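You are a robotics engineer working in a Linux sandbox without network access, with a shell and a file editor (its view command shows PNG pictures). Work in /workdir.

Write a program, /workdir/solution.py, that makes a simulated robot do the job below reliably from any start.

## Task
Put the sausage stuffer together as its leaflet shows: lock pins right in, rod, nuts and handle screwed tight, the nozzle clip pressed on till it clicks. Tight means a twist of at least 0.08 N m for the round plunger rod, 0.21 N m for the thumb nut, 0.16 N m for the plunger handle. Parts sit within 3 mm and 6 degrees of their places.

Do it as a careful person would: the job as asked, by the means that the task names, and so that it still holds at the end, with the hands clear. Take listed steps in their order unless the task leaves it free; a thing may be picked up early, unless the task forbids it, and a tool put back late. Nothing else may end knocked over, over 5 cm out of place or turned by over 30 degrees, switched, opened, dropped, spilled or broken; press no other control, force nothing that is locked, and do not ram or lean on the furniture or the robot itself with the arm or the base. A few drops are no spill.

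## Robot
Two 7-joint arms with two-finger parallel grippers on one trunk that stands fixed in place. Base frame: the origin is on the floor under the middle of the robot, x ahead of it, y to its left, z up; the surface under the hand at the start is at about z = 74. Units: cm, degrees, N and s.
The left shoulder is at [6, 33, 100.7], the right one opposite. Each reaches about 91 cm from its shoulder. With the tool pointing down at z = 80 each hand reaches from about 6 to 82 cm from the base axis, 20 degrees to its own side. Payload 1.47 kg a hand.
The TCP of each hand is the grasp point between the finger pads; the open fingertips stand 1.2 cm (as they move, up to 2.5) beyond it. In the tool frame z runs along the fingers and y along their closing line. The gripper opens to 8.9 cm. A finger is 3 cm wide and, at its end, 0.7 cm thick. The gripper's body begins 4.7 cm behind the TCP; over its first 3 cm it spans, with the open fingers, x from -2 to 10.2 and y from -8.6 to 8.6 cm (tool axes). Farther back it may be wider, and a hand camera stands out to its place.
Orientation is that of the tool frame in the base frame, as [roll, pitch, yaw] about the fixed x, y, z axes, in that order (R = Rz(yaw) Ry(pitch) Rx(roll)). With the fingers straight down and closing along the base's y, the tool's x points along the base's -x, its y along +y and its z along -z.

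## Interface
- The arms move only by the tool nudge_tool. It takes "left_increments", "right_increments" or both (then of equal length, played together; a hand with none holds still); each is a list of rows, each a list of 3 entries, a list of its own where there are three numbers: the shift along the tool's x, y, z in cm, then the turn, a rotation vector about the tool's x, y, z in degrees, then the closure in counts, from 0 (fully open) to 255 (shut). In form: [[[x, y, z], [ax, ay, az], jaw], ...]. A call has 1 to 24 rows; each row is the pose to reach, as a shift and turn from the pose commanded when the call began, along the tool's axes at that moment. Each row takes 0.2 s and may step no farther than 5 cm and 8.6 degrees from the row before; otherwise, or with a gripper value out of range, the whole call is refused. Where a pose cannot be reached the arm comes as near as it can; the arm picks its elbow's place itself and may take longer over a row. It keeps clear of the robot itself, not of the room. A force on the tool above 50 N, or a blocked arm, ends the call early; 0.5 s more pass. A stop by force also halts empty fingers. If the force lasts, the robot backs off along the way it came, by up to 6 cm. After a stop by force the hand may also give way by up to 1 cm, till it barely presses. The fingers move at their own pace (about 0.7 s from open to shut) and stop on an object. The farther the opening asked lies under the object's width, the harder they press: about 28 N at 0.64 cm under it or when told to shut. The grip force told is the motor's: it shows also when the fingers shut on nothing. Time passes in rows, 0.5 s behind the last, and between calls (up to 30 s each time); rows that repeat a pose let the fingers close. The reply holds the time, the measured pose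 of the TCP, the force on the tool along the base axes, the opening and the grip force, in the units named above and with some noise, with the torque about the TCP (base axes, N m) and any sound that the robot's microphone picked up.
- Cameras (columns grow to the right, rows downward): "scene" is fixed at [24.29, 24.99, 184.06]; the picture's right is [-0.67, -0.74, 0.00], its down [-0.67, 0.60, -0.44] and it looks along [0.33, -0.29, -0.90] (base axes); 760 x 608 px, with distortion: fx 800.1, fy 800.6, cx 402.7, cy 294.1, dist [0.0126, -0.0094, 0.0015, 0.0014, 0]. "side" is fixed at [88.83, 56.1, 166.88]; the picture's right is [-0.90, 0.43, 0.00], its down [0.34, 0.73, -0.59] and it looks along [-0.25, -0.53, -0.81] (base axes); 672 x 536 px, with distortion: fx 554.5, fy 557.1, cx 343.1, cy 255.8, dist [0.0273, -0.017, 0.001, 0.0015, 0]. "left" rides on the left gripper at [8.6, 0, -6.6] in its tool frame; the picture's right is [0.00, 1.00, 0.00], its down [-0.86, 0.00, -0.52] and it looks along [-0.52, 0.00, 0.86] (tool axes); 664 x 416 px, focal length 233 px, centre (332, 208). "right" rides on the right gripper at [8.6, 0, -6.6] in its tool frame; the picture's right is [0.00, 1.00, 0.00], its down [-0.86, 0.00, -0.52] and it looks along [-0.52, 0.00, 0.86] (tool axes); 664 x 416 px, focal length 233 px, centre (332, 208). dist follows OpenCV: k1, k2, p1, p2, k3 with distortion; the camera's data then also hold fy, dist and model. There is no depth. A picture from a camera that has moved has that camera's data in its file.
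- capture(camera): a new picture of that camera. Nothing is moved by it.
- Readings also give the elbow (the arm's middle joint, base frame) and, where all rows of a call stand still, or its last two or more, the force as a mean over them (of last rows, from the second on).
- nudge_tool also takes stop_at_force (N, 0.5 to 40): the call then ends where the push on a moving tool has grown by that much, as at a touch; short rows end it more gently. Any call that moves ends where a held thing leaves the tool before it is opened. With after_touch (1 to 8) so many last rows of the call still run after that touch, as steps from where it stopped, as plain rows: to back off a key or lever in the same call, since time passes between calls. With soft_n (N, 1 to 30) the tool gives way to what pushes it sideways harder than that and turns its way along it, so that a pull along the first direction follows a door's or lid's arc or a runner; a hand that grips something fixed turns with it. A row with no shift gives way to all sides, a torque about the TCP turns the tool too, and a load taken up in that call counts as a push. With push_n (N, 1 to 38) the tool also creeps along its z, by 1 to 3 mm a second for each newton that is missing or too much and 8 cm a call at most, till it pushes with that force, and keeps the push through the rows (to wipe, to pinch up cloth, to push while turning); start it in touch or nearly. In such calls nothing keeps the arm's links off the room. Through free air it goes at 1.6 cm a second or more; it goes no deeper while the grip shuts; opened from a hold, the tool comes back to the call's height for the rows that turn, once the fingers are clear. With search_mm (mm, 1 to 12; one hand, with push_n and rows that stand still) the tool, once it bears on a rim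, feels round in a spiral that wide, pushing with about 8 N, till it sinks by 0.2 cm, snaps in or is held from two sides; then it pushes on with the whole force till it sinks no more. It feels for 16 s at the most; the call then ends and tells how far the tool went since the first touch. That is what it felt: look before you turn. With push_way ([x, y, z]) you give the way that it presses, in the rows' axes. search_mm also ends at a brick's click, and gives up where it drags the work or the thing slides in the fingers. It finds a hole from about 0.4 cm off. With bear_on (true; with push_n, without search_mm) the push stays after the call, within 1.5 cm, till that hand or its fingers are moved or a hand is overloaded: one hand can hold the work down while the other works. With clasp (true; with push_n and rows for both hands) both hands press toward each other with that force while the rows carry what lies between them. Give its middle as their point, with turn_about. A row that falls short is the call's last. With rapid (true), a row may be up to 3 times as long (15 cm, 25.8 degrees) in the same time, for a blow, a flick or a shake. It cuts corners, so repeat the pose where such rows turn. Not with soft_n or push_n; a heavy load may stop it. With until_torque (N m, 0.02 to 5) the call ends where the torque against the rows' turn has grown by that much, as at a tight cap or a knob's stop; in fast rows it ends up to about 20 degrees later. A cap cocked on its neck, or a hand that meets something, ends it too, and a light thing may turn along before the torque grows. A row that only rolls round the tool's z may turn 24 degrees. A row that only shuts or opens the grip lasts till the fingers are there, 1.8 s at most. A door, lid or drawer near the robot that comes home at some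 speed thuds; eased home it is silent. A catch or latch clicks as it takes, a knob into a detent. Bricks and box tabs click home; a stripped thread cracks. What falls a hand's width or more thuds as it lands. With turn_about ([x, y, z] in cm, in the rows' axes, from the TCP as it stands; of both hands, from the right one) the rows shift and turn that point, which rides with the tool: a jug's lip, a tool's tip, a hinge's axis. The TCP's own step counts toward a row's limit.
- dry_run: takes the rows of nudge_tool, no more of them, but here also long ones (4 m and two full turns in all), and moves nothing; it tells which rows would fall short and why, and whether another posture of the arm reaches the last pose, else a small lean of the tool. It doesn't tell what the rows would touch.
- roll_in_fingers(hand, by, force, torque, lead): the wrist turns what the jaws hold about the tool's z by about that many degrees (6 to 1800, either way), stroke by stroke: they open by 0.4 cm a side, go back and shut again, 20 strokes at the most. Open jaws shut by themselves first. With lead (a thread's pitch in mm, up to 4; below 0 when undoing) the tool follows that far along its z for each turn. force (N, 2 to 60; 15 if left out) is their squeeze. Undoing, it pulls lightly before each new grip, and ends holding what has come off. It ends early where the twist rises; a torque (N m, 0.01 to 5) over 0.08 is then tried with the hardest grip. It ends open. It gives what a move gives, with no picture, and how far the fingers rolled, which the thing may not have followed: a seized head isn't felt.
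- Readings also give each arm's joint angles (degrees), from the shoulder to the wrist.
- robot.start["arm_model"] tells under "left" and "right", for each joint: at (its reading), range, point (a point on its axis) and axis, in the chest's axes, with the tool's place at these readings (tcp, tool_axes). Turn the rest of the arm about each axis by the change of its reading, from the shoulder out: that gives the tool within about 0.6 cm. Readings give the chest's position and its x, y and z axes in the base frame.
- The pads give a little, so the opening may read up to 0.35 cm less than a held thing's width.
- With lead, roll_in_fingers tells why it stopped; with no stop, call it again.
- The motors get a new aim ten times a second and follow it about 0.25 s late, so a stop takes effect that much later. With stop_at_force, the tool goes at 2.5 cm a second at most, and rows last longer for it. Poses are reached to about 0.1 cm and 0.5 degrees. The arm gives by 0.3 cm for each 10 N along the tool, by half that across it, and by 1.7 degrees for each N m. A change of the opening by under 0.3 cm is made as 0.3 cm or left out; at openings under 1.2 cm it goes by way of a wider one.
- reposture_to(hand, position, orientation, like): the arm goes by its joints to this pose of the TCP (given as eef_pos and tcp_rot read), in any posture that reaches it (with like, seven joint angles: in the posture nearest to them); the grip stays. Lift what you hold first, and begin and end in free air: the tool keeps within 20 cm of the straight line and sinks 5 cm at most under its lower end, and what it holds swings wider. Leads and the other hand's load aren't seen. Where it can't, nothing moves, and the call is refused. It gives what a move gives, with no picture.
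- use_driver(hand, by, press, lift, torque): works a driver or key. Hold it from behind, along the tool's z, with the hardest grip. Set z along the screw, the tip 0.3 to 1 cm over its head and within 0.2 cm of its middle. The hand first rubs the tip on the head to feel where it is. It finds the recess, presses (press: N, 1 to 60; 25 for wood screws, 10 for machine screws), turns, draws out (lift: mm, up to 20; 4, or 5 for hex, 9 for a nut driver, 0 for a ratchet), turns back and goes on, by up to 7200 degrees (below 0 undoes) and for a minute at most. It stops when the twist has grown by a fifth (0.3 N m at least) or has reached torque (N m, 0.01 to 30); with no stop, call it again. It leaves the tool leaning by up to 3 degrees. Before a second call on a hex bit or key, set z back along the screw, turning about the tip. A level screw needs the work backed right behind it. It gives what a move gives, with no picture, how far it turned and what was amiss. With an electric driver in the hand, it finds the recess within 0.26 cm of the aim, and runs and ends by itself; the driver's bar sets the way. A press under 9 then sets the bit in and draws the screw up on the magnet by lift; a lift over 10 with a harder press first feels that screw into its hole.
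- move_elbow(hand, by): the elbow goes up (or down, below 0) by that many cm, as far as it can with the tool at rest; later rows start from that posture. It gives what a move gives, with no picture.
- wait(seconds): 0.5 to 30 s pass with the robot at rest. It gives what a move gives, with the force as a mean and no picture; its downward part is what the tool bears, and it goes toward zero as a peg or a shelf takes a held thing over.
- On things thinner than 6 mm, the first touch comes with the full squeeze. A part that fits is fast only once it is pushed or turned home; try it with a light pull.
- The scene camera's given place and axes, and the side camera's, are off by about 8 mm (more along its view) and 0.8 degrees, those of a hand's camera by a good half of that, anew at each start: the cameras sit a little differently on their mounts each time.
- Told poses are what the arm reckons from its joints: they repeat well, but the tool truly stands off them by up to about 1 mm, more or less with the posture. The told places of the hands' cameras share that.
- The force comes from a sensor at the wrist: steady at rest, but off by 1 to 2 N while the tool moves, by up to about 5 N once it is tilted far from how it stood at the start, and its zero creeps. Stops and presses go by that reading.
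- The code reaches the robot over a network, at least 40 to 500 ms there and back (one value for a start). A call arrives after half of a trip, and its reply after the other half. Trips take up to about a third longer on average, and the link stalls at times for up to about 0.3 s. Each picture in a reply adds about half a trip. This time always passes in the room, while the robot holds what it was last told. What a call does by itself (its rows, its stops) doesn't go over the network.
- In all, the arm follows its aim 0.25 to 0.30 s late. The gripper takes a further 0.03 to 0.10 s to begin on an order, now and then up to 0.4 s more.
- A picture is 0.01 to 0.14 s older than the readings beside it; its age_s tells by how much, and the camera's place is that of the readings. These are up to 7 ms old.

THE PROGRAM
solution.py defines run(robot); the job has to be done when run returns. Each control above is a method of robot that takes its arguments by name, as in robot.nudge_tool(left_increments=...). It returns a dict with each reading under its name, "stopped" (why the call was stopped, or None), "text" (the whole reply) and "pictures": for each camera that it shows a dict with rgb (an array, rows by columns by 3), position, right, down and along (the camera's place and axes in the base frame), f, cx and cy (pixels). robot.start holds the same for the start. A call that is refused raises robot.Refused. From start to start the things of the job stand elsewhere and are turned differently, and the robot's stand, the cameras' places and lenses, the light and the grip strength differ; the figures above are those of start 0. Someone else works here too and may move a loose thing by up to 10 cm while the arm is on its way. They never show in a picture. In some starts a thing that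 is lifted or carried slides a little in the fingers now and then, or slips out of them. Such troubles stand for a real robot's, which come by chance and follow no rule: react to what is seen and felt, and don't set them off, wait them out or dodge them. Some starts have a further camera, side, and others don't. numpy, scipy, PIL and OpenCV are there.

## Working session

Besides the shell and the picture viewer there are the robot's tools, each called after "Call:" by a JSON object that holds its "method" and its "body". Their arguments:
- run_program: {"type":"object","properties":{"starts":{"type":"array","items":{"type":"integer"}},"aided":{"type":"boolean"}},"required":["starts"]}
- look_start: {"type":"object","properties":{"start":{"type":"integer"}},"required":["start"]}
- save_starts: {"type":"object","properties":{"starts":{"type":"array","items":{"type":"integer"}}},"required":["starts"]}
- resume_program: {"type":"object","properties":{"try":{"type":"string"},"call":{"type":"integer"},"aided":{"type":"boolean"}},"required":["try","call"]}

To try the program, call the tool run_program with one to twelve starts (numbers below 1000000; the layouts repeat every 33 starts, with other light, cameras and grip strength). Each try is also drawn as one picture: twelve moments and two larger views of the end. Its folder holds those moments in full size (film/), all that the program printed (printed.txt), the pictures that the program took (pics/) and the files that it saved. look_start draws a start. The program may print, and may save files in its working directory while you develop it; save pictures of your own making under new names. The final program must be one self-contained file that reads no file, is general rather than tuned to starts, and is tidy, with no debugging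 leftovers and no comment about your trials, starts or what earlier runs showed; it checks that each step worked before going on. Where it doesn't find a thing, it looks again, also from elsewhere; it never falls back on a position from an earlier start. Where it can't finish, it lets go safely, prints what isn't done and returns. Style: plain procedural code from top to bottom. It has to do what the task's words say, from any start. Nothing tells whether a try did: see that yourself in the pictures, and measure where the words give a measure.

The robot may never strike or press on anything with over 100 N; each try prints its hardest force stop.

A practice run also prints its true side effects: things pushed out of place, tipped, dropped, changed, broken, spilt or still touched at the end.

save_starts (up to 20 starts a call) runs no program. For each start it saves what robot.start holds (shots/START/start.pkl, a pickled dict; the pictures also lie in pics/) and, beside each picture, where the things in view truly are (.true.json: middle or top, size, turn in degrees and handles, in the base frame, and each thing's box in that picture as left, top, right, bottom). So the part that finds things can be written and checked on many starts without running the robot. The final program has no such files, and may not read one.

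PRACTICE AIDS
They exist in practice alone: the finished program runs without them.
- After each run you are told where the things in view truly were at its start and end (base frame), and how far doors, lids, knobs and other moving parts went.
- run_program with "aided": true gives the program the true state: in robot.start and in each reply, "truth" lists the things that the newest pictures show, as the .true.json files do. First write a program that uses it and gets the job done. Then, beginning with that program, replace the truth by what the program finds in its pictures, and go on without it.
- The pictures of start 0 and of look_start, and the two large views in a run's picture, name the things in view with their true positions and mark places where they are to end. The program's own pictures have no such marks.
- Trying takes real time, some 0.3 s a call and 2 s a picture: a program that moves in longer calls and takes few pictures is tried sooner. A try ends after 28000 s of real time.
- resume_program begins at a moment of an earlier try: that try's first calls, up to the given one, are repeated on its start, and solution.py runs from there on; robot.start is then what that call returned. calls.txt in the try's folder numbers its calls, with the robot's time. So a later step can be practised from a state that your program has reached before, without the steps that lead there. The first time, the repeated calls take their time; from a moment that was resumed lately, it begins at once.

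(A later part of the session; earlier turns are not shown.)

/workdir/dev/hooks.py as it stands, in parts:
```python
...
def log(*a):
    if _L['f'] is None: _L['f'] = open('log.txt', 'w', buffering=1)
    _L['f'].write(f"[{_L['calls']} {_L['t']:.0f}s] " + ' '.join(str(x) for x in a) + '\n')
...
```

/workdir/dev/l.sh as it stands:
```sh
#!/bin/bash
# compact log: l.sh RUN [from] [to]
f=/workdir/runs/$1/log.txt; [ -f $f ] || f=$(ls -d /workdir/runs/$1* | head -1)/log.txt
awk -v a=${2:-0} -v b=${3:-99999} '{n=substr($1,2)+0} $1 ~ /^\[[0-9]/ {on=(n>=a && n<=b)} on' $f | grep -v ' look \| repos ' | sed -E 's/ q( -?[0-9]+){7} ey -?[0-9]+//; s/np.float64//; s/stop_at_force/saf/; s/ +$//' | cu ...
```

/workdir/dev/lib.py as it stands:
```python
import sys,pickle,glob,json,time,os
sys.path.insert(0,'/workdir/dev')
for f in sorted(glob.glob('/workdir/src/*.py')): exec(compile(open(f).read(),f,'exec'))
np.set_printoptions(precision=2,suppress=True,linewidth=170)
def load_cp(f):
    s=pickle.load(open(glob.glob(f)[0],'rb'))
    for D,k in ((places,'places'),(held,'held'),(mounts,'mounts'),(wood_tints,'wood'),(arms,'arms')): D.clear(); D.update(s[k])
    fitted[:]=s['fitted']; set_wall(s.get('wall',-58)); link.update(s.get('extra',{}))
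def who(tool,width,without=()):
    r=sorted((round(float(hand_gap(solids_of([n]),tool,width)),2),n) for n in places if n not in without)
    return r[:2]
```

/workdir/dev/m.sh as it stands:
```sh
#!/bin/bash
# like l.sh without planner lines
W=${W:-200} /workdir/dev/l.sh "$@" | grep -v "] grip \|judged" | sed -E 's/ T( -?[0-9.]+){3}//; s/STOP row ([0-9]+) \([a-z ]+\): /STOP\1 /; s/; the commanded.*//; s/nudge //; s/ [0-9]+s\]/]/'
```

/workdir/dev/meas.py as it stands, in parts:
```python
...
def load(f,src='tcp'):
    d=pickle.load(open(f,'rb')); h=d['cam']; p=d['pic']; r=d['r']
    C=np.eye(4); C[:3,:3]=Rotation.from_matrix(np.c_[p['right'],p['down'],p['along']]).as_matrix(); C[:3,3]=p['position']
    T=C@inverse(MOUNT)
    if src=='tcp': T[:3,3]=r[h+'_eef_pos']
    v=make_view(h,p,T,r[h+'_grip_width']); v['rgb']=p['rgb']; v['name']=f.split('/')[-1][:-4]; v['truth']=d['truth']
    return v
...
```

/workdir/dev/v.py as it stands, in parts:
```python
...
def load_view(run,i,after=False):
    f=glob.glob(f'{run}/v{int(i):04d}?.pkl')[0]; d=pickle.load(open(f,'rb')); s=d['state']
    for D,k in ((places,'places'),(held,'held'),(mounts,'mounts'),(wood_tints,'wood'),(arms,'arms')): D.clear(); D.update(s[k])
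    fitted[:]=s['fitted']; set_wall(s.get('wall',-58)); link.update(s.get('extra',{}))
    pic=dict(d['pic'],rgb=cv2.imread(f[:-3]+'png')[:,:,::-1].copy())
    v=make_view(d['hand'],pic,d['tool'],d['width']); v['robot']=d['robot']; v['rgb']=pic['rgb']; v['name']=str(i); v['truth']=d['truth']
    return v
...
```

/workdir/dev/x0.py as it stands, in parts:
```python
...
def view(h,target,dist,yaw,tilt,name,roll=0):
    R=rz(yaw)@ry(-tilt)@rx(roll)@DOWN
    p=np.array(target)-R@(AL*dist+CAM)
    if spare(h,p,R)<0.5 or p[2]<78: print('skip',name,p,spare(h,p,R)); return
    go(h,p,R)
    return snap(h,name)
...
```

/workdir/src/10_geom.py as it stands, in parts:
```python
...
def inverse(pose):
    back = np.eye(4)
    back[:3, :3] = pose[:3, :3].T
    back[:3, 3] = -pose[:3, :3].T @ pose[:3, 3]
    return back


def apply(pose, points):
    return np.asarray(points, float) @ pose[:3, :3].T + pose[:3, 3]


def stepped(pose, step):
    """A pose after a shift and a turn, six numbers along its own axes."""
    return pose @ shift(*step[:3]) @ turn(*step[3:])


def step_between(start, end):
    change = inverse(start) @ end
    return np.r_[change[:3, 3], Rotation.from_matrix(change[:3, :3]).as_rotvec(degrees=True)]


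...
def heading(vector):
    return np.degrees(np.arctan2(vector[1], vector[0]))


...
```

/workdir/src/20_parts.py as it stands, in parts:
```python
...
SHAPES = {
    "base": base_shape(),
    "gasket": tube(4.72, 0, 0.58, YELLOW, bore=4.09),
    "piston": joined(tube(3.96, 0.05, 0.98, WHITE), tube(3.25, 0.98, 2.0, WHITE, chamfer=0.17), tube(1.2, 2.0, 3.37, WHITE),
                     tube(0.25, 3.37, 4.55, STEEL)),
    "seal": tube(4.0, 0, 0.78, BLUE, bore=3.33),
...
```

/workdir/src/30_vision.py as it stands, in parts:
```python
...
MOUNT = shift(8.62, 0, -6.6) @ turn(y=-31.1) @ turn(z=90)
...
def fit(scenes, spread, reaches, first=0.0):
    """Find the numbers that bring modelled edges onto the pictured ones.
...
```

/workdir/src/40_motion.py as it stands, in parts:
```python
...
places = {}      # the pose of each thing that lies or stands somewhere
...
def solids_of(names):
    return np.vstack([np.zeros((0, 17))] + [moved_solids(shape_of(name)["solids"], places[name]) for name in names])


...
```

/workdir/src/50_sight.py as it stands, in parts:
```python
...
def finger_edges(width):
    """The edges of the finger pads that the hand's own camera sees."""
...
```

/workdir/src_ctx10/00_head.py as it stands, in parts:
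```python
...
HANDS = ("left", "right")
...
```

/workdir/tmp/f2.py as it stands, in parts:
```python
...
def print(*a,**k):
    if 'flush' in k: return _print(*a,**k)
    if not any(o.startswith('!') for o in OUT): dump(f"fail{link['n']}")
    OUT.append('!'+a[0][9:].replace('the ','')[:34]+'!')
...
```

```bash
cd /workdir && dev/m.sh 044_start37 470 512 | cut -c1-230; grep -n "calibrated" runs/044_start*/log.txt | awk -F: '{print $1, $3}' | cut -c1-220 | awk 'NR%2==0'
```

```text
[470] machine moved 0.01 -0.01 -0.00 0.00 0.00 0.01 share 0.87
[470] refit post 2 59.07 -10.53 75.65 | -0.1 0.1 3.0 moved -0.05 -0.02 -0.00 share 0.83
[470] CHECKPOINT post 1
[471] l 1r j175  56.39 -10.75 97.08 | -179.7 23.7 -176.7 F 0.3 -0.4 0.8 w 2.63 0.1
[476] refit post 1 73.61 25.50 74.94 | 0.0 0.0 0.6 moved -0.01 0.00 0.00 share 0.81
[476] again post 1 73.61 25.50 74.94 | 0.0 0.0 0.6 share 1.00 [('square post', [73.5, 25.6, 84.3], -90.0, 0, [74.8, 93.9]), ('square post', [59.1, -10.7, 85.0], -88.0, 0, [75.5, 94.6])]
[477] l 1r j175  73.55 29.20 87.58 | 179.9 45.1 90.4 F -1.0 -0.7 0.2 w 2.63 0.1
[478] l 8r j175 {'saf': 8} 73.60 26.28 84.81 | 179.9 45.1 90.4 F -0.5 -0.4 0.2 w 2.63 0.1
[479] l 1r j255  73.61 26.29 84.73 | 180.0 45.0 90.5 F -1.1 -0.2 0.0 w 1.41 28.0
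[480] l 9r j255 {'saf': 12} 73.62 26.29 89.25 | 179.9 45.0 90.4 F -0.8 -1.0 -2.2 w 1.41 27.8
[481] held post 1 change 0.04 0.01 0.01 -0.13 0.24 0.88 share 0.37
[481] held post 1 change 0.05 0.11 1.46 0.43 11.78 0.56 share 0.87
[483] held post 1 change -0.02 0.01 0.00 -0.01 -0.16 0.08 share 0.76
[483] held post 1 change -1.89 -0.00 -1.01 -0.03 -0.28 0.10 share 0.86
[483] machine moved -0.01 -0.28 0.09 0.00 0.00 0.11 share 0.77
[484] l 2r j255 {'saf': 5} 58.29 7.81 90.11 | -179.8 56.6 93.2 F -1.0 -0.6 -2.0 w 1.41 28.2
[485] held post 1 change -0.00 0.00 0.00 -0.00 -0.02 -0.01 share 0.83
[485] machine moved -0.00 0.00 -0.00 0.00 0.00 0.04 share 0.77
[486] l 1r j255 {'saf': 5} 58.30 7.80 90.07 | -179.9 56.6 93.1 F -1.1 -0.6 -2.1 w 1.41 27.7
[486] lined up post 1 err 0.07 -0.03 3.98 -0.01 -0.18 0.03 [('square post', [58.5, 7.0, 90.0], -87.0, 12, [80.5, 99.5]), ('square post', [59.1, -10.7, 85.0], -88.0, 0, [75.5, 94.6])]
[487] l 24r j255 {'saf': 4} 58.28 7.90 88.23 | -179.9 56.7 93.1 F -0.7 -0.6 0.6 w 1.41 28.2  STOP15 force as was asked
[488] l 2r j255 {'push_n': 8, 'search_mm': 3, 'push_way': [0.8358073613577706, 0.0009582250983985389, 0.549021981804756]} 57.99 8.30 87.61 | 177.2 57.1 90.1 F -0.7 -2.3 5.8
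[488] inserted post 1 0.04 0.38 1.55 -0.52 -1.76 -0.54
[489] l 1r j180  57.98 8.28 87.62 | 177.1 57.0 89.9 F -0.6 -0.5 0.4 w 2.63 0.1
[490] l 7r j180  57.72 12.74 89.81 | 177.6 56.6 90.8 F -0.6 -0.5 0.5 w 2.63 0.0
[491] l 1r j180  57.74 12.44 90.37 | 177.3 57.0 90.0 F -0.6 -0.7 0.4 w 2.63 0.1
[492] machine moved -0.01 -0.16 0.01 0.00 0.00 -0.10 share 0.69
[492] refit post 1 58.63 5.48 75.82 | -0.8 -1.3 8.3 moved -0.12 0.12 0.06 share 0.76
[492] CHECKPOINT pin 1
[493] l 1r j156  57.73 12.43 90.37 | 177.3 57.0 90.0 F -0.5 -0.7 0.5 w 3.44 0.0
[495] refit pin 1 44.95 10.50 74.89 | -0.0 0.0 -77.1 moved -0.12 -0.45 0.00 share 0.87
[495] again pin 1 44.95 10.50 74.89 | -0.0 0.0 -77.1 share 0.87 [('lock pin', [45.4, 8.3, 74.8], -166.0, 90, [74.0, 75.6]), ('lock pin', [48.0, 17.7, 74.8], -47.0, 90, [74.0, 75.6])]
[496] l 1r j156  45.49 8.19 80.87 | -179.9 -15.0 102.8 F 0.1 0.1 0.0 w 3.44 0.1
[497] l 8r j156 {'saf': 8} 45.29 9.21 77.00 | -179.9 -15.0 102.8 F 0.0 0.0 -0.2 w 3.44 0.1
[498] l 1r j255  45.28 9.21 77.01 | -179.9 -15.0 102.8 F 0.0 0.1 0.1 w 1.89 28.3
[499] l 4r j255 {'saf': 12} 45.24 9.24 78.94 | -179.8 -15.0 102.8 F 0.2 0.1 -0.8 w 1.66 27.5
[500] held pin 1 change -0.01 0.00 -0.00 -0.00 0.01 0.01 share 0.25
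[500] held pin 1 change -0.09 0.05 0.01 0.02 3.13 -1.23 share 0.63
[503] held pin 1 change 0.00 0.00 0.00 0.00 0.12 -0.18 share 0.62
[503] held pin 1 change -0.02 0.01 0.03 0.00 0.05 -0.06 share 0.63
[503] machine moved 0.12 0.55 -0.25 -0.00 0.00 0.53 share 0.74
[504] l 2r j255 {'saf': 5} 52.68 7.60 78.73 | -119.5 -4.5 171.7 F -0.7 -0.1 -0.7 w 1.66 28.0
[505] held pin 1 change 0.00 0.00 0.00 -0.00 0.01 -0.04 share 0.65
[505] held pin 1 change 0.07 0.00 -0.06 0.00 0.02 -0.03 share 0.64
[505] machine moved -0.04 0.03 -0.00 -0.00 -0.00 0.07 share 0.78
[506] l 1r j255 {'saf': 5} 52.68 7.60 78.72 | -119.5 -4.5 171.7 F -0.6 -0.2 -0.7 w 1.66 28.1
[506] lined up pin 1 err -2.28 0.02 -0.02 0.08 0.09 -0.16 [('lock pin', [54.0, 5.7, 77.6], 106.0, 91, [76.5, 78.6]), ('lock pin', [48.0, 17.7, 74.8], -47.0, 90, [74.0, 75.6])]
[507] l 16r j255 {'saf': 4} 53.53 7.65 78.68 | -119.5 -4.5 171.7 F -1.7 -0.7 -0.8 w 1.66 27.9  STOP10 force as was asked
[508] l 2r j255 {'push_n': 8, 'search_mm': 3, 'push_way': [-0.9803069858123633, 0.022365709416664575, -0.1962090431396276]} 55.93 7.70 78.86 | -118.1 -6.7 169.9 F -2.2 -1.4 -0.2 T -0.02 -0
[508] inserted pin 1 0.87 -0.19 0.06 -0.83 2.75 1.12
[509] l 1r j189  55.94 7.71 78.87 | -118.1 -6.7 169.9 F -0.9 -0.3 -0.2 w 2.26 0.1
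[510] l 7r j189  56.94 11.96 81.26 | -118.1 -6.7 169.9 F -0.9 -0.5 -0.3 w 2.26 0.0
[511] l 1r j189  57.04 12.00 81.14 | -118.1 -6.7 169.9 F -0.9 -0.6 -0.4 w 2.26 0.0
[512] l 1r j255  57.01 12.09 81.15 | -118.1 -6.7 169.9 F -1.0 -0.5 -0.4 w 0.0 22.9
runs/044_start36/log.txt [33 94s] calibrated 0.83 14 left -0.03 -0.43 0.35 0.05 -0.72 0.74 right -0.01 -0.15 0.27 0.03 0.46 -0.19 base 69.18 -1.86 74.01 | 0.0 -0.0 -0.7
runs/044_start37/log.txt [34 94s] calibrated 0.75 14 left 0.38 -0.43 -0.62 -0.19 -0.36 0.14 right 0.08 0.29 0.90 -0.01 -0.14 0.00 base 69.76 -3.61 74.33 | -0.0 -0.0 6.9
runs/044_start38/log.txt [34 94s] calibrated 0.85 14 left -0.16 -0.22 1.21 0.53 0.20 0.36 right 0.18 0.08 -1.16 0.01 -0.09 -0.20 base 66.17 8.24 74.06 | 0.0 -0.0 -2.5
runs/044_start39/log.txt [34 100s] calibrated 0.78 14 left -0.41 -0.14 0.24 -0.01 -0.40 -0.04 right -0.17 0.22 0.08 -0.55 0.11 -0.12 base 68.68 1.61 74.01 | -0.0 -0.0 -5.8
runs/044_start40/log.txt [36 96s] calibrated 0.83 14 left 0.23 -0.13 0.30 -0.17 -0.41 0.04 right -0.17 0.03 0.21 0.13 -0.06 0.43 base 70.10 6.12 74.10 | -0.0 -0.0 4.2
runs/044_start41/log.txt [33 95s] calibrated 0.83 14 left 0.16 -0.13 -0.18 -0.13 -0.36 -0.12 right 0.47 -0.34 -0.26 0.24 -0.36 -0.20 base 64.69 -1.84 74.03 | 0.0 -0.0 2.1
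runs/044_start42/log.txt [34 102s] calibrated 0.79 14 left -0.24 0.11 -0.30 0.18 0.37 0.19 right -0.12 0.21 0.52 -0.18 0.10 0.26 base 67.93 9.88 74.14 | -0.0 -0.0 -3.1
runs/044_start43/log.txt [33 98s] calibrated 0.81 14 left 0.01 -0.04 -0.14 0.17 0.20 -0.44 right -0.02 0.14 0.49 0.12 0.29 -0.38 base 67.33 7.63 74.03 | -0.0 0.0 -2.9
runs/044_start44/log.txt [34 99s] calibrated 0.84 14 left 0.11 0.00 -0.76 0.77 0.22 -0.19 right -0.19 -0.10 -0.10 -0.12 -0.07 -0.03 base 66.20 8.03 74.03 | -0.0 -0.0 -0.0
runs/044_start45/log.txt [35 103s] calibrated 0.8 14 left 0.12 0.56 -0.12 -0.17 0.16 0.19 right -0.36 0.19 -0.85 0.23 -0.12 -0.15 base 67.86 8.38 74.04 | -0.0 -0.0 2.7
runs/044_start46/log.txt [34 107s] calibrated 0.82 14 left -0.45 -0.02 -0.28 -0.06 0.11 -0.06 right 0.51 -0.01 -0.89 -0.05 0.02 0.00 base 66.34 8.13 74.00 | 0.0 -0.0 -2.4
runs/044_start47/log.txt [34 103s] calibrated 0.79 14 left 0.51 0.37 0.54 0.38 0.15 -0.54 right -0.72 0.09 -0.49 -0.17 0.06 0.05 base 71.55 9.45 74.15 | -0.0 -0.0 5.0
```

```bash
cd /workdir && grep -n "calibrated\|machine moved" runs/044_start37/log.txt | cut -c1-200 | head -50; ls runs/044_start37/v00[0-3]*.pkl | wc -l; python3 dev/v.py 044_start37 "$(ls runs/044_start37/v00[23]*.pkl | tail -6 | sed 's/.*v0*\([0-9]*\)[lr].pkl/\1/' | tr '\n' ' ')" 3 520 base
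```

```text
23:[21 36s] calibrated 0.81 8 left 0.20 -0.61 -0.35 -0.24 -0.15 0.31 right 0.09 0.26 0.84 0.26 -0.14 -0.05 base 69.72 -3.54 74.04 | 0.0 -0.0 6.7
70:[34 94s] calibrated 0.75 14 left 0.38 -0.43 -0.62 -0.19 -0.36 0.14 right 0.08 0.29 0.90 -0.01 -0.14 0.00 base 69.76 -3.61 74.33 | -0.0 -0.0 6.9
273:[118 276s] machine moved -0.03 0.03 -0.06 -0.00 -0.00 -0.02 share 0.83
277:[120 277s] machine moved -0.00 0.00 0.03 -0.00 -0.00 -0.02 share 0.82
285:[125 283s] machine moved 0.04 0.04 -0.04 -0.00 -0.00 0.02 share 0.85
306:[136 300s] machine moved 0.03 -0.05 -0.07 0.00 0.00 -0.03 share 0.82
310:[138 301s] machine moved -0.02 -0.02 0.05 0.00 0.00 -0.02 share 0.80
318:[143 308s] machine moved 0.03 0.04 -0.01 -0.00 0.00 -0.00 share 0.86
475:[234 476s] machine moved -0.04 0.01 -0.04 -0.00 -0.00 0.16 share 0.88
488:[241 484s] machine moved 0.04 0.01 -0.02 -0.00 -0.00 -0.25 share 0.88
738:[358 795s] machine moved 0.00 -0.04 -0.12 -0.00 0.00 -0.18 share 0.84
805:[417 895s] machine moved -0.07 -0.04 0.05 -0.00 -0.00 0.28 share 0.95
811:[421 899s] machine moved -0.01 -0.01 0.00 -0.00 -0.00 0.01 share 0.95
816:[424 902s] machine moved 0.00 0.01 -0.03 -0.00 -0.00 -0.06 share 0.94
837:[437 925s] machine moved 0.00 0.00 0.00 0.00 0.00 0.00 share 0.00
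841:[439 932s] machine moved 0.08 -0.13 -0.10 0.00 -0.00 -0.39 share 0.62
849:[444 941s] machine moved 0.02 0.07 0.24 -0.00 0.00 0.33 share 0.79
881:[463 968s] machine moved -0.25 0.31 -0.13 -0.00 -0.00 0.23 share 0.87
885:[465 970s] machine moved 0.03 -0.01 0.02 -0.00 0.00 -0.01 share 0.86
893:[470 978s] machine moved 0.01 -0.01 -0.00 0.00 0.00 0.01 share 0.87
916:[483 999s] machine moved -0.01 -0.28 0.09 0.00 0.00 0.11 share 0.77
920:[485 1001s] machine moved -0.00 0.00 -0.00 0.00 0.00 0.04 share 0.77
930:[492 1027s] machine moved -0.01 -0.16 0.01 0.00 0.00 -0.10 share 0.69
951:[503 1041s] machine moved 0.12 0.55 -0.25 -0.00 0.00 0.53 share 0.74
956:[505 1043s] machine moved -0.04 0.03 -0.00 -0.00 -0.00 0.07 share 0.78
996:[534 1107s] machine moved 0.01 -0.32 0.33 -0.00 0.00 -0.66 share 0.81
1001:[536 1108s] machine moved -0.02 -0.01 0.01 -0.00 0.00 -0.03 share 0.81
1036:[561 1151s] machine moved 0.22 -0.10 -0.34 0.00 -0.00 -0.27 share 0.70
1054:[571 1196s] machine moved 0.02 0.02 -0.01 0.00 -0.00 -0.11 share 0.68
1141:[621 1309s] machine moved -0.57 0.32 -0.02 -0.00 -0.00 0.43 share 0.72
1160:[631 1341s] machine moved -0.10 0.03 0.02 0.00 -0.00 0.32 share 0.74
1248:[680 1452s] machine moved -0.01 -0.01 0.01 0.00 -0.00 0.30 share 0.77
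1267:[690 1486s] machine moved -0.03 0.02 -0.00 0.00 -0.00 -0.11 share 0.78
1357:[741 1600s] machine moved 0.04 -0.05 0.02 0.00 0.00 0.12 share 0.85
16
```

View /workdir/tmp/a.png

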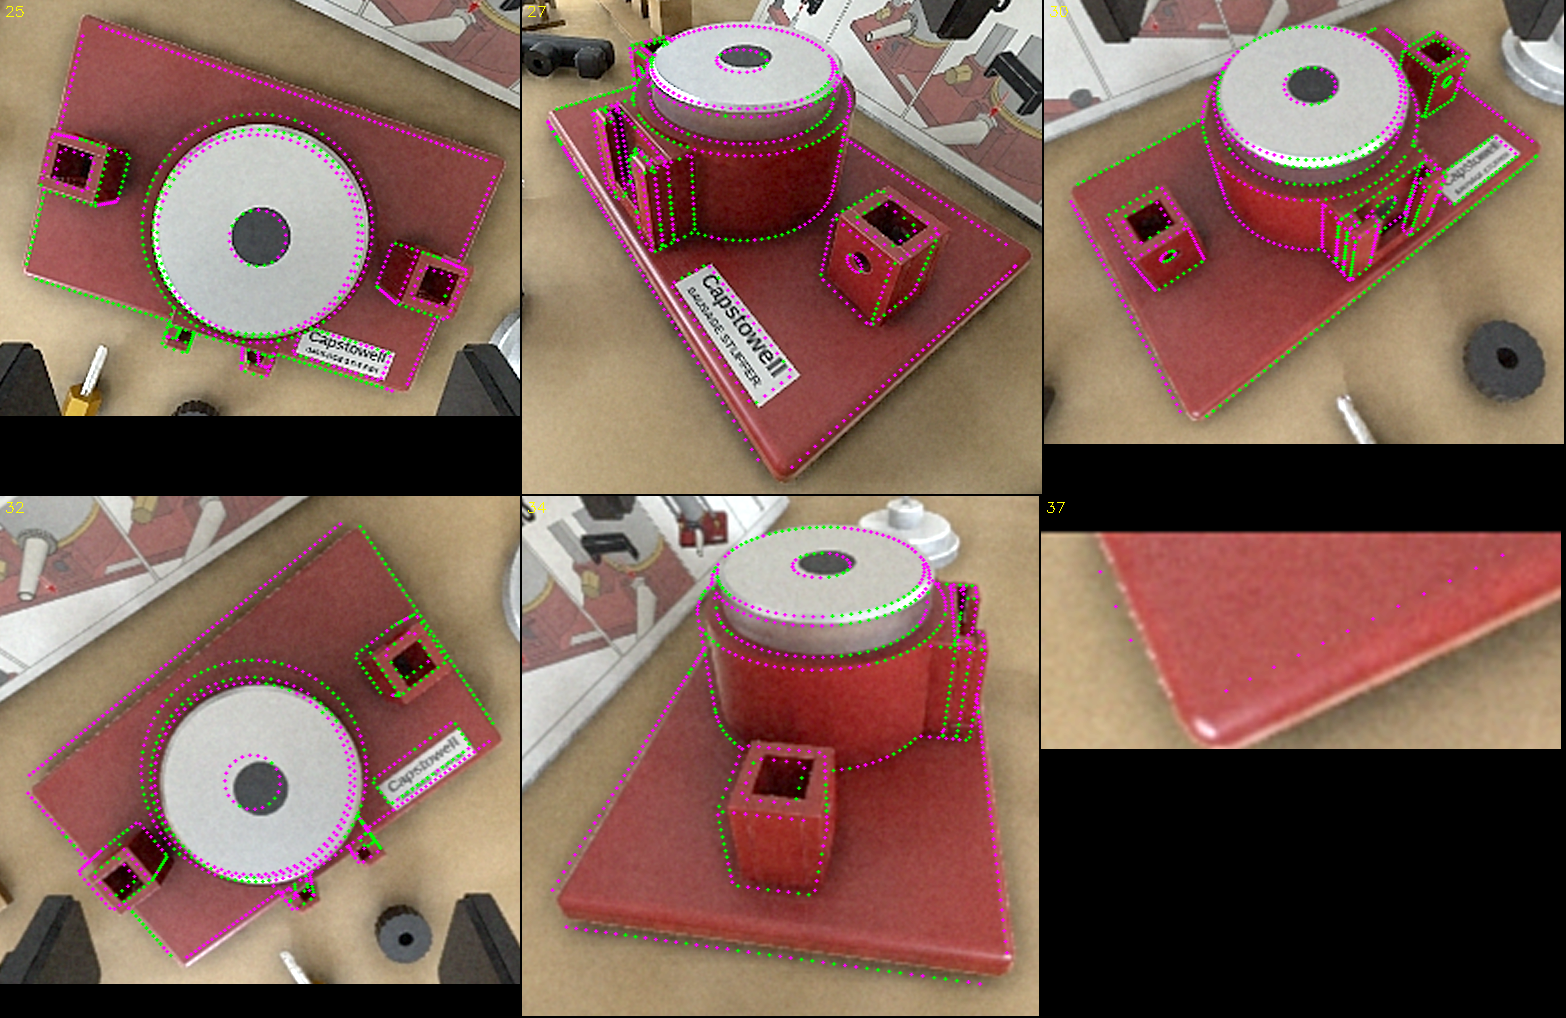

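```bash
cd /workdir && cat > tmp/t.py <<'E'
import pickle,glob
for run in sorted(glob.glob('runs/04[234]_start*')):
    out=[]
    for h in 'lr':
        f=sorted(glob.glob(run+'/v*'+h+'.pkl'))[1]
        d=pickle.load(open(f,'rb'))['pic']
        out.append({k:(round(v,1) if isinstance(v,float) else v) for k,v in d.items() if k not in('position','right','down','along','age_s','name','file')})
    print(run[5:],out)
E
python3 tmp/t.py | cut -c1-260 | tail -14
```

```text
043_start5 [{'f': 233.0, 'cx': 332.0, 'cy': 208.0}, {'f': 233.0, 'cx': 332.0, 'cy': 208.0}]
043_start8 [{'f': 233.0, 'cx': 332.0, 'cy': 208.0}, {'f': 233.0, 'cx': 332.0, 'cy': 208.0}]
044_start36 [{'f': 233.0, 'cx': 332.0, 'cy': 208.0}, {'f': 233.0, 'cx': 332.0, 'cy': 208.0}]
044_start37 [{'f': 233.0, 'cx': 332.0, 'cy': 208.0}, {'f': 233.0, 'cx': 332.0, 'cy': 208.0}]
044_start38 [{'f': 233.0, 'cx': 332.0, 'cy': 208.0}, {'f': 233.0, 'cx': 332.0, 'cy': 208.0}]
044_start39 [{'f': 233.0, 'cx': 332.0, 'cy': 208.0}, {'f': 233.0, 'cx': 332.0, 'cy': 208.0}]
044_start40 [{'f': 233.0, 'cx': 332.0, 'cy': 208.0}, {'f': 233.0, 'cx': 332.0, 'cy': 208.0}]
044_start41 [{'f': 233.0, 'cx': 332.0, 'cy': 208.0}, {'f': 233.0, 'cx': 332.0, 'cy': 208.0}]
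044_start42 [{'f': 233.0, 'cx': 332.0, 'cy': 208.0}, {'f': 233.0, 'cx': 332.0, 'cy': 208.0}]
044_start43 [{'f': 233.0, 'cx': 332.0, 'cy': 208.0}, {'f': 233.0, 'cx': 332.0, 'cy': 208.0}]
044_start44 [{'f': 233.0, 'cx': 332.0, 'cy': 208.0}, {'f': 233.0, 'cx': 332.0, 'cy': 208.0}]
044_start45 [{'f': 233.0, 'cx': 332.0, 'cy': 208.0}, {'f': 233.0, 'cx': 332.0, 'cy': 208.0}]
044_start46 [{'f': 233.0, 'cx': 332.0, 'cy': 208.0}, {'f': 233.0, 'cx': 332.0, 'cy': 208.0}]
044_start47 [{'f': 233.0, 'cx': 332.0, 'cy': 208.0}, {'f': 233.0, 'cx': 332.0, 'cy': 208.0}]
```

```bash
cd /workdir && cat > tmp/cal.py <<'E'
exec(open('/workdir/dev/v.py').read().split("if __name__")[0])
import re
def get(run):
    txt=open(run+'/log.txt').read()
    n=int(re.findall(r'\[(\d+) \d+s\] calibrated',txt)[-1])
    ids=[int(os.path.basename(f)[1:5]) for f in sorted(glob.glob(run+'/v*.pkl'))]
    ids=[i for i in ids if 0<i<=n]
    views=[load_view(run,i) for i in ids]
    return views
def cal(views, zs=0.05, fs=1e-6, reaches=(12, 9, 6, 4, 3, 2, 2), ms=(0.3,0.3,0.3,0.5,0.5,0.5)):
    start, others = dict(mounts), solids_of(name for name in places if name != "base")
    pads = [finger_edges(view["width"]) for view in views]
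    blinds = [np.vstack([others, view["robot"]]) for view in views]
    def scenes(numbers):
        mount = {hand: stepped(start[hand], numbers[6 * k:6 * k + 6]) @ np.diag([1,1,1+numbers[17+k]/100,1]) for k, hand in enumerate(HANDS, 1)}
        base = stepped(places["base"], numbers[:6])
        return [scene for view, edges, blind in zip(views, pads, blinds) for camera in [view["tool"] @ mount[view["hand"]]]
                for scene in ((view, camera, SHAPES["base"], base, blind), (view, camera, edges, view["tool"], others[:0]))]
    numbers, share, _ = fit(scenes, (1, 1, zs, 1e-4, 1e-4, 3) + ms * 2+(fs,fs), reaches)
    return numbers, share, stepped(places["base"], numbers[:6]), [step_between(MOUNT, stepped(start[h], numbers[6*k:6*k+6])) for k,h in enumerate(HANDS,1)]
if __name__=='__main__':
    import inspect
    print(inspect.getsource(inverse) if 0 else '')
    for run in sys.argv[1:]:
        run='/workdir/runs/'+run
        views=get(run)
        tr=[t for v in views for t in (v['truth'] or []) if 'base' in t['name']][:1]
        print(run[-12:], len(views), [(t['centre'],t['yaw']) for t in tr])
        for tag,kw in (('cur',{}),('zfix',dict(zs=0.002))):
            n,s,b,m=cal(views,**kw)
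            print('  ',tag,round(s,3),b[:3,3].round(2),round(heading(b[:3,0]),2),m[0].round(2),m[1].round(2),n[18:].round(2))
E
grep -n "def inverse" -A8 src/10_geom.py; python3 tmp/cal.py 044_start37 044_start47 044_start36
```

```text
22:def inverse(pose):
23-    back = np.eye(4)
24-    back[:3, :3] = pose[:3, :3].T
25-    back[:3, 3] = -pose[:3, :3].T @ pose[:3, 3]
26-    return back
27-
28-
29-def apply(pose, points):
30-    return np.asarray(points, float) @ pose[:3, :3].T + pose[:3, 3]

/044_start37 14 [([69.6, -3.6, 77.7], -83.0)]
   cur 0.748 [69.76 -3.61 74.33] 6.9 [ 0.38 -0.43 -0.62 -0.19 -0.36  0.14] [ 0.08  0.29  0.9  -0.01 -0.14  0.  ] [-0.  0.]
   zfix 0.736 [69.53 -3.66 74.05] 6.88 [ 0.16 -0.68 -0.53 -0.11 -0.24  0.25] [ 0.11  0.08  1.01  0.2  -0.1   0.03] [0. 0.]
/044_start47 14 [([71.5, 9.4, 77.7], -85.0)]
   cur 0.787 [71.55  9.45 74.15] 5.01 [ 0.51  0.37  0.54  0.38  0.15 -0.54] [-0.72  0.09 -0.49 -0.17  0.06  0.05] [-0.  0.]
   zfix 0.765 [71.56  9.45 73.98] 4.99 [ 0.51  0.31  0.66  0.44  0.16 -0.51] [-0.71 -0.03 -0.35 -0.2   0.05  0.02] [0. 0.]
/044_start36 14 [([69.2, -1.9, 77.7], -91.0)]
   cur 0.834 [69.18 -1.86 74.01] -0.69 [-0.03 -0.43  0.35  0.05 -0.72  0.74] [-0.01 -0.15  0.27  0.03  0.46 -0.19] [-0.  0.]
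   zfix 0.832 [69.18 -1.86 74.05] -0.68 [-0.03 -0.42  0.34  0.03 -0.73  0.74] [-0.01 -0.15  0.25  0.01  0.47 -0.19] [0. 0.]
```

```bash
cd /workdir && sed -i "s/for tag,kw in (('cur',{}),('zfix',dict(zs=0.002))):/for tag,kw in (('cur',{}),('focal',dict(fs=2)),('f+z',dict(fs=2,zs=0.002))):/" tmp/cal.py && (python3 tmp/cal.py 044_start37 044_start47 044_start36 044_start38 > tmp/c1.txt & python3 tmp/cal.py 044_start42 044_start40 044_start39 044_start44 > tmp/c2.txt; wait; cat tmp/c1.txt tmp/c2.txt)
```

```text
/044_start37 14 [([69.6, -3.6, 77.7], -83.0)]
   cur 0.748 [69.76 -3.61 74.33] 6.9 [ 0.38 -0.43 -0.62 -0.19 -0.36  0.14] [ 0.08  0.29  0.9  -0.01 -0.14  0.  ] [-0.  0.]
   focal 0.747 [69.77 -3.61 74.32] 6.88 [ 0.47 -0.47 -0.88 -0.32 -0.55  0.21] [ 0.09  0.27  0.89 -0.04 -0.13  0.01] [-1.16 -0.07]
   f+z 0.737 [69.53 -3.67 74.05] 6.8 [ 0.16 -0.68 -0.51 -0.11 -0.23  0.26] [ 0.12  0.1   1.21  0.29 -0.18  0.08] [0.08 1.02]
/044_start47 14 [([71.5, 9.4, 77.7], -85.0)]
   cur 0.787 [71.55  9.45 74.15] 5.01 [ 0.51  0.37  0.54  0.38  0.15 -0.54] [-0.72  0.09 -0.49 -0.17  0.06  0.05] [-0.  0.]
   focal 0.791 [71.55  9.45 74.16] 4.99 [ 0.51  0.37  0.55  0.38  0.15 -0.53] [-0.68  0.12 -0.38 -0.1  -0.03  0.06] [0.03 0.51]
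   f+z 0.766 [71.56  9.45 73.98] 4.97 [ 0.51  0.32  0.65  0.45  0.17 -0.5 ] [-0.68 -0.02 -0.27 -0.15 -0.01  0.04] [-0.    0.36]
/044_start36 14 [([69.2, -1.9, 77.7], -91.0)]
   cur 0.834 [69.18 -1.86 74.01] -0.69 [-0.03 -0.43  0.35  0.05 -0.72  0.74] [-0.01 -0.15  0.27  0.03  0.46 -0.19] [-0.  0.]
   focal 0.833 [69.18 -1.86 74.01] -0.69 [-0.03 -0.43  0.35  0.05 -0.72  0.74] [ 0.01 -0.14  0.32  0.05  0.42 -0.19] [-0.02  0.24]
   f+z 0.832 [69.18 -1.86 74.05] -0.68 [-0.03 -0.42  0.36  0.05 -0.72  0.73] [ 0.01 -0.13  0.31  0.04  0.42 -0.19] [0.12 0.31]
/044_start38 14 [([66.2, 8.2, 77.7], -92.0)]
   cur 0.846 [66.17  8.24 74.06] -2.49 [-0.16 -0.22  1.21  0.53  0.2   0.36] [ 0.18  0.08 -1.16  0.01 -0.09 -0.2 ] [-0.  0.]
   focal 0.846 [66.17  8.24 74.05] -2.5 [-0.16 -0.23  1.18  0.51  0.19  0.37] [ 0.18  0.08 -1.14  0.02 -0.12 -0.2 ] [-0.22  0.08]
   f+z 0.846 [66.17  8.24 74.06] -2.5 [-0.16 -0.23  1.18  0.51  0.19  0.37] [ 0.18  0.08 -1.15  0.02 -0.12 -0.2 ] [-0.21  0.08]

/044_start42 14 [([67.9, 9.9, 77.7], -93.0)]
   cur 0.792 [67.93  9.88 74.14] -3.1 [-0.24  0.11 -0.3   0.18  0.37  0.19] [-0.12  0.21  0.52 -0.18  0.1   0.26] [0. 0.]
   focal 0.795 [67.93  9.88 74.14] -3.11 [-0.24  0.11 -0.28  0.19  0.37  0.18] [-0.1   0.2   0.56 -0.17  0.04  0.29] [0.09 0.26]
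   f+z 0.794 [67.88  9.87 74.06] -3.13 [-0.28  0.03 -0.24  0.19  0.39  0.19] [-0.09  0.17  0.57 -0.06  0.05  0.33] [0.14 0.19]
/044_start40 14 [([70.1, 6.1, 77.7], -86.0)]
   cur 0.833 [70.1   6.12 74.1 ] 4.17 [ 0.23 -0.13  0.3  -0.17 -0.41  0.04] [-0.17  0.03  0.21  0.13 -0.06  0.43] [ 0. -0.]
   focal 0.833 [70.1   6.12 74.1 ] 4.17 [ 0.23 -0.13  0.3  -0.17 -0.42  0.04] [-0.16  0.04  0.22  0.15 -0.08  0.43] [0.   0.09]
   f+z 0.832 [70.1   6.12 74.08] 4.17 [ 0.23 -0.13  0.3  -0.16 -0.41  0.04] [-0.17  0.04  0.22  0.15 -0.08  0.43] [-0.01  0.05]
/044_start39 14 [([68.7, 1.6, 77.7], -96.0)]
   cur 0.778 [68.68  1.61 74.01] -5.83 [-0.41 -0.14  0.24 -0.01 -0.4  -0.04] [-0.17  0.22  0.08 -0.55  0.11 -0.12] [ 0. -0.]
   focal 0.777 [68.68  1.61 74.01] -5.83 [-0.41 -0.13  0.25 -0.   -0.4  -0.05] [-0.17  0.22  0.08 -0.56  0.12 -0.12] [ 0.06 -0.02]
   f+z 0.776 [68.68  1.61 74.  ] -5.82 [-0.41 -0.15  0.27 -0.01 -0.39 -0.05] [-0.17  0.22  0.08 -0.55  0.12 -0.12] [ 0.09 -0.05]
/044_start44 14 [([66.2, 8.0, 77.7], -90.0)]
   cur 0.842 [66.2   8.03 74.03] -0.01 [ 0.11  0.   -0.76  0.77  0.22 -0.19] [-0.19 -0.1  -0.1  -0.12 -0.07 -0.03] [-0. -0.]
   focal 0.84 [66.2   8.03 74.03] -0.01 [ 0.11 -0.   -0.79  0.75  0.21 -0.18] [-0.2  -0.11 -0.13 -0.13 -0.04 -0.04] [-0.16 -0.16]
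   f+z 0.836 [66.19  8.04 74.06] 0.0 [ 0.11  0.01 -0.78  0.76  0.22 -0.19] [-0.2  -0.09 -0.13 -0.14 -0.02 -0.02] [-0.04 -0.13]
```

```bash
cd /workdir && cat > tmp/t.py <<'E'
exec(open('/workdir/dev/v.py').read().split("if __name__")[0])
for run in ['044_start37','044_start47','044_start36','044_start42','044_start38']:
    out=[]
    for f in sorted(glob.glob(f'runs/{run}/v*.pkl')):
        d=pickle.load(open(f,'rb'))
        out.append(np.r_[apply(inverse(d['tool']),d['pic']['position'])-MOUNT[:3,3], d['pic'].get('age_s',0)])
    out=np.array(out)
    print(run,len(out),'mean',out.mean(0).round(3),'sd',out.std(0).round(3),'max',abs(out).max(0).round(2))
    print(out[:16].round(2).tolist()) if run.endswith('37') else 0
E
python3 tmp/t.py; grep -n "^\[\(2[2-9]\|3[0-4]\) " runs/044_start37/log.txt | grep "repos\|look" | cut -c1-200
```

```text
044_start37 187 mean [ 0.03 -0.02 -0.01  0.03] sd [0.07 0.07 0.04 0.01] max [0.2  0.15 0.22 0.05]
[[0.04, -0.04, -0.0, 0.03], [-0.0, -0.1, 0.02, 0.03], [-0.01, -0.1, 0.01, 0.04], [-0.04, -0.11, 0.01, 0.04], [-0.04, -0.12, 0.04, 0.03], [0.01, -0.08, -0.02, 0.02], [0.04, -0.08, 0.01, 0.02], [0.02, -0.06, 0.03, 0.02], [0.05, -0.06, -0.0, 0.04], [0.06, -0.04, -0.02, 0.04], [-0.01, 0.06, -0.07, 0.03], [0.11, -0.01, -0.08, 0.03], [-0.05, -0.1, -0.01, 0.04], [0.09, 0.1, -0.02, 0.03], [-0.12, 0.01, 0.03, 0.02], [0.06, 0.12, -0.01, 0.05]]
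044_start47 151 mean [ 0.03 -0.01 -0.02  0.03] sd [0.05 0.08 0.04 0.01] max [0.2  0.17 0.12 0.05]
044_start36 109 mean [ 0.    0.05 -0.    0.08] sd [0.07 0.07 0.04 0.01] max [0.16 0.19 0.11 0.09]
044_start42 108 mean [ 0.03 -0.01 -0.01  0.03] sd [0.06 0.07 0.04 0.01] max [0.18 0.16 0.16 0.05]
044_start38 108 mean [ 0.03  0.   -0.01  0.04] sd [0.06 0.07 0.03 0.01] max [0.15 0.17 0.16 0.06]
57:[22 73s] repos r   66.89 -4.51 89.41 | -179.9 -1.2 -155.1 F -0.2 0.6 0.0 T -0.09 -0.02 0.00 w 8.88 0.0 q -0 58 53 57 -43 83 -162 ey 20 dq 2  
58:[23 73s] look right
59:[24 77s] repos r   66.90 -4.51 89.46 | 180.0 -21.0 24.9 F 0.1 0.5 0.2 T -0.09 0.03 -0.02 w 8.88 0.1 q 21 30 5 96 -4 33 3 ey 21 dq 1  
60:[25 77s] look right
61:[26 80s] repos r   65.68 -9.51 87.57 | -180.0 23.7 -117.3 F 0.1 0.2 0.5 T -0.06 0.03 0.00 w 8.88 0.1 q 16 28 2 101 27 37 116 ey 19 dq 2  
62:[27 80s] look right
63:[28 83s] repos r   34.02 -27.05 103.97 | 180.0 0.1 0.1 F 0.5 0.1 -0.2 T -0.02 0.07 0.00 w 8.88 0.0 q 8 -38 3 138 2 80 10 ey 12 dq 0  
64:[29 87s] repos l   66.14 -2.14 89.23 | -179.8 3.8 149.5 F -0.2 0.0 -0.3 T 0.00 -0.02 0.00 w 8.88 0.0 q 5 59 52 57 -44 77 -163 ey 58 dq 2  
65:[30 87s] look left
66:[31 91s] repos l   66.95 -2.61 89.39 | 179.8 -21.1 -30.3 F 0.1 -0.6 0.5 T 0.13 0.01 0.03 w 8.88 0.1 q 26 36 6 86 -5 37 3 ey 59 dq 2  
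67:[32 91s] look left
68:[33 94s] repos l   67.06 2.81 87.55 | 179.9 23.9 104.5 F -0.2 -0.3 0.4 T 0.07 -0.04 0.02 w 8.88 0.1 q 18 37 5 86 23 45 111 ey 66 dq 2  
69:[34 94s] look left
```

```bash
cd /workdir && cat > tmp/t.py <<'E'
exec(open('/workdir/dev/v.py').read().split("if __name__")[0])
for run in ['044_start37','044_start36']:
  for h in 'lr':
    out=[]
    for f in sorted(glob.glob(f'runs/{run}/v*{h}.pkl')):
        d=pickle.load(open(f,'rb'))
        out.append(np.r_[int(f[-9:-5]),np.array(d['pic']['position'])-apply(d['tool'],MOUNT[:3,3]), d['tool'][:3,3], step_between(d['state']['arms'][d['hand']]['pose'],d['tool'])[3:]])
    out=np.array(out)
    print(run,h,len(out),'mean',out.mean(0)[1:4].round(3),'sd',out.std(0)[1:4].round(3))
    for o in out[:14]: print('   ',o.round(2).tolist())
E
python3 tmp/t.py | head -46
```

```text
044_start37 l 89 mean [ 0.   -0.12  0.01] sd [0.03 0.03 0.03]
    [5.0, 0.0, -0.1, -0.02, 38.94, 11.94, 102.0, -0.07, 0.05, -0.06]
    [7.0, 0.0, -0.1, -0.01, 56.05, 13.0, 101.98, -0.06, 0.01, -0.13]
    [9.0, -0.0, -0.12, 0.0, 56.97, 30.03, 101.95, -0.02, -0.03, -0.07]
    [11.0, -0.01, -0.13, -0.04, 38.98, 29.0, 101.98, 0.09, 0.07, -0.09]
    [30.0, -0.01, -0.11, 0.01, 66.14, -2.14, 89.23, 0.04, 0.01, -0.09]
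    [32.0, 0.02, -0.12, 0.05, 66.95, -2.61, 89.39, 0.08, -0.13, -0.09]
    [34.0, 0.04, -0.12, 0.02, 67.06, 2.81, 87.55, 0.01, -0.02, -0.06]
    [37.0, 0.03, -0.14, 0.01, 51.21, 5.55, 81.74, -0.04, -0.12, -0.1]
    [42.0, 0.03, -0.16, 0.05, 50.6, 5.27, 78.65, 0.03, -0.06, -0.07]
    [44.0, 0.01, -0.14, -0.0, 44.72, 10.39, 79.41, 0.0, -0.05, -0.15]
    [49.0, -0.02, -0.17, 0.02, 44.7, 10.65, 81.59, -0.05, -0.1, -0.11]
    [52.0, 0.02, -0.07, 0.02, 55.68, 0.95, 81.65, -0.02, 0.04, -0.14]
    [57.0, -0.01, -0.13, 0.0, 55.82, 0.97, 78.72, -0.0, 0.05, -0.13]
    [59.0, -0.02, -0.12, 0.0, 46.96, 16.86, 79.11, -0.08, 0.02, -0.04]
044_start37 r 98 mean [-0.01 -0.06  0.01] sd [0.03 0.03 0.03]
    [0.0, -0.04, -0.04, 0.0, 38.49, -25.8, 106.57, -0.06, -0.03, -0.06]
    [15.0, -0.01, -0.08, 0.02, 38.97, -11.97, 101.93, 0.01, 0.04, -0.05]
    [17.0, -0.03, -0.09, -0.02, 56.05, -12.97, 102.0, -0.01, 0.02, -0.08]
    [19.0, 0.01, -0.06, -0.03, 56.98, -29.98, 102.06, -0.19, 0.13, -0.01]
    [21.0, -0.02, -0.07, 0.0, 38.95, -28.98, 101.98, -0.04, 0.06, -0.07]
    [23.0, -0.04, -0.06, 0.02, 66.89, -4.51, 89.41, -0.02, -0.04, -0.12]
    [25.0, -0.0, -0.07, 0.07, 66.9, -4.51, 89.46, 0.01, -0.07, -0.02]
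    [27.0, -0.05, -0.13, 0.03, 65.68, -9.51, 87.57, -0.09, -0.03, -0.09]
    [68.0, 0.02, -0.09, 0.04, 51.09, -2.3, 82.11, -0.02, -0.09, -0.04]
    [73.0, 0.0, -0.1, 0.02, 49.83, -1.72, 79.3, -0.01, -0.08, -0.05]
    [75.0, 0.05, -0.09, 0.02, 45.39, -11.87, 79.67, 0.01, -0.05, -0.15]
    [80.0, 0.03, -0.06, 0.02, 46.71, -11.57, 82.64, 0.01, -0.11, -0.09]
    [83.0, -0.01, -0.07, 0.02, 56.66, -6.71, 82.09, -0.09, -0.01, -0.13]
    [88.0, -0.06, -0.05, 0.02, 57.62, -5.38, 79.28, -0.01, -0.09, -0.02]
044_start36 l 62 mean [ 0.13 -0.01  0.01] sd [0.03 0.03 0.03]
    [4.0, 0.14, -0.01, 0.03, 38.96, 12.04, 102.0, 0.03, 0.02, -0.12]
    [6.0, 0.14, 0.03, 0.02, 55.99, 12.99, 101.93, -0.05, -0.03, -0.19]
    [8.0, 0.12, -0.0, 0.01, 57.02, 30.02, 102.03, 0.01, 0.0, -0.12]
    [10.0, 0.11, -0.03, -0.0, 38.99, 29.01, 102.02, -0.01, 0.03, -0.17]
    [29.0, 0.12, -0.0, -0.0, 64.76, 0.05, 92.95, 0.02, 0.0, -0.2]
    [31.0, 0.13, -0.04, 0.0, 66.5, -0.94, 89.48, 0.09, -0.05, -0.09]
    [33.0, 0.15, 0.02, -0.0, 66.34, 4.51, 87.53, -0.06, -0.03, -0.14]
    [36.0, 0.15, -0.02, -0.0, 50.47, 10.5, 81.67, -0.01, -0.07, 0.0]
    [41.0, 0.13, -0.03, 0.01, 50.42, 10.54, 78.7, -0.01, -0.12, -0.18]
    [43.0, 0.18, 0.09, -0.01, 44.19, 10.56, 79.12, 0.04, -0.17, -0.18]
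    [48.0, 0.15, 0.02, -0.01, 44.26, 10.56, 81.66, 0.1, -0.0, -0.2]
    [51.0, 0.12, -0.02, 0.01, 52.59, 3.81, 81.62, -0.06, -0.01, -0.21]
    [56.0, 0.11, 0.01, 0.02, 52.59, 3.89, 78.62, -0.05, -0.01, -0.15]
    [59.0, 0.14, -0.04, 0.02, 36.73, 4.46, 79.12, 0.07, -0.02, -0.09]
044_start36 r 47 mean [ 0.06 -0.02  0.02] sd [0.03 0.03 0.03]
```

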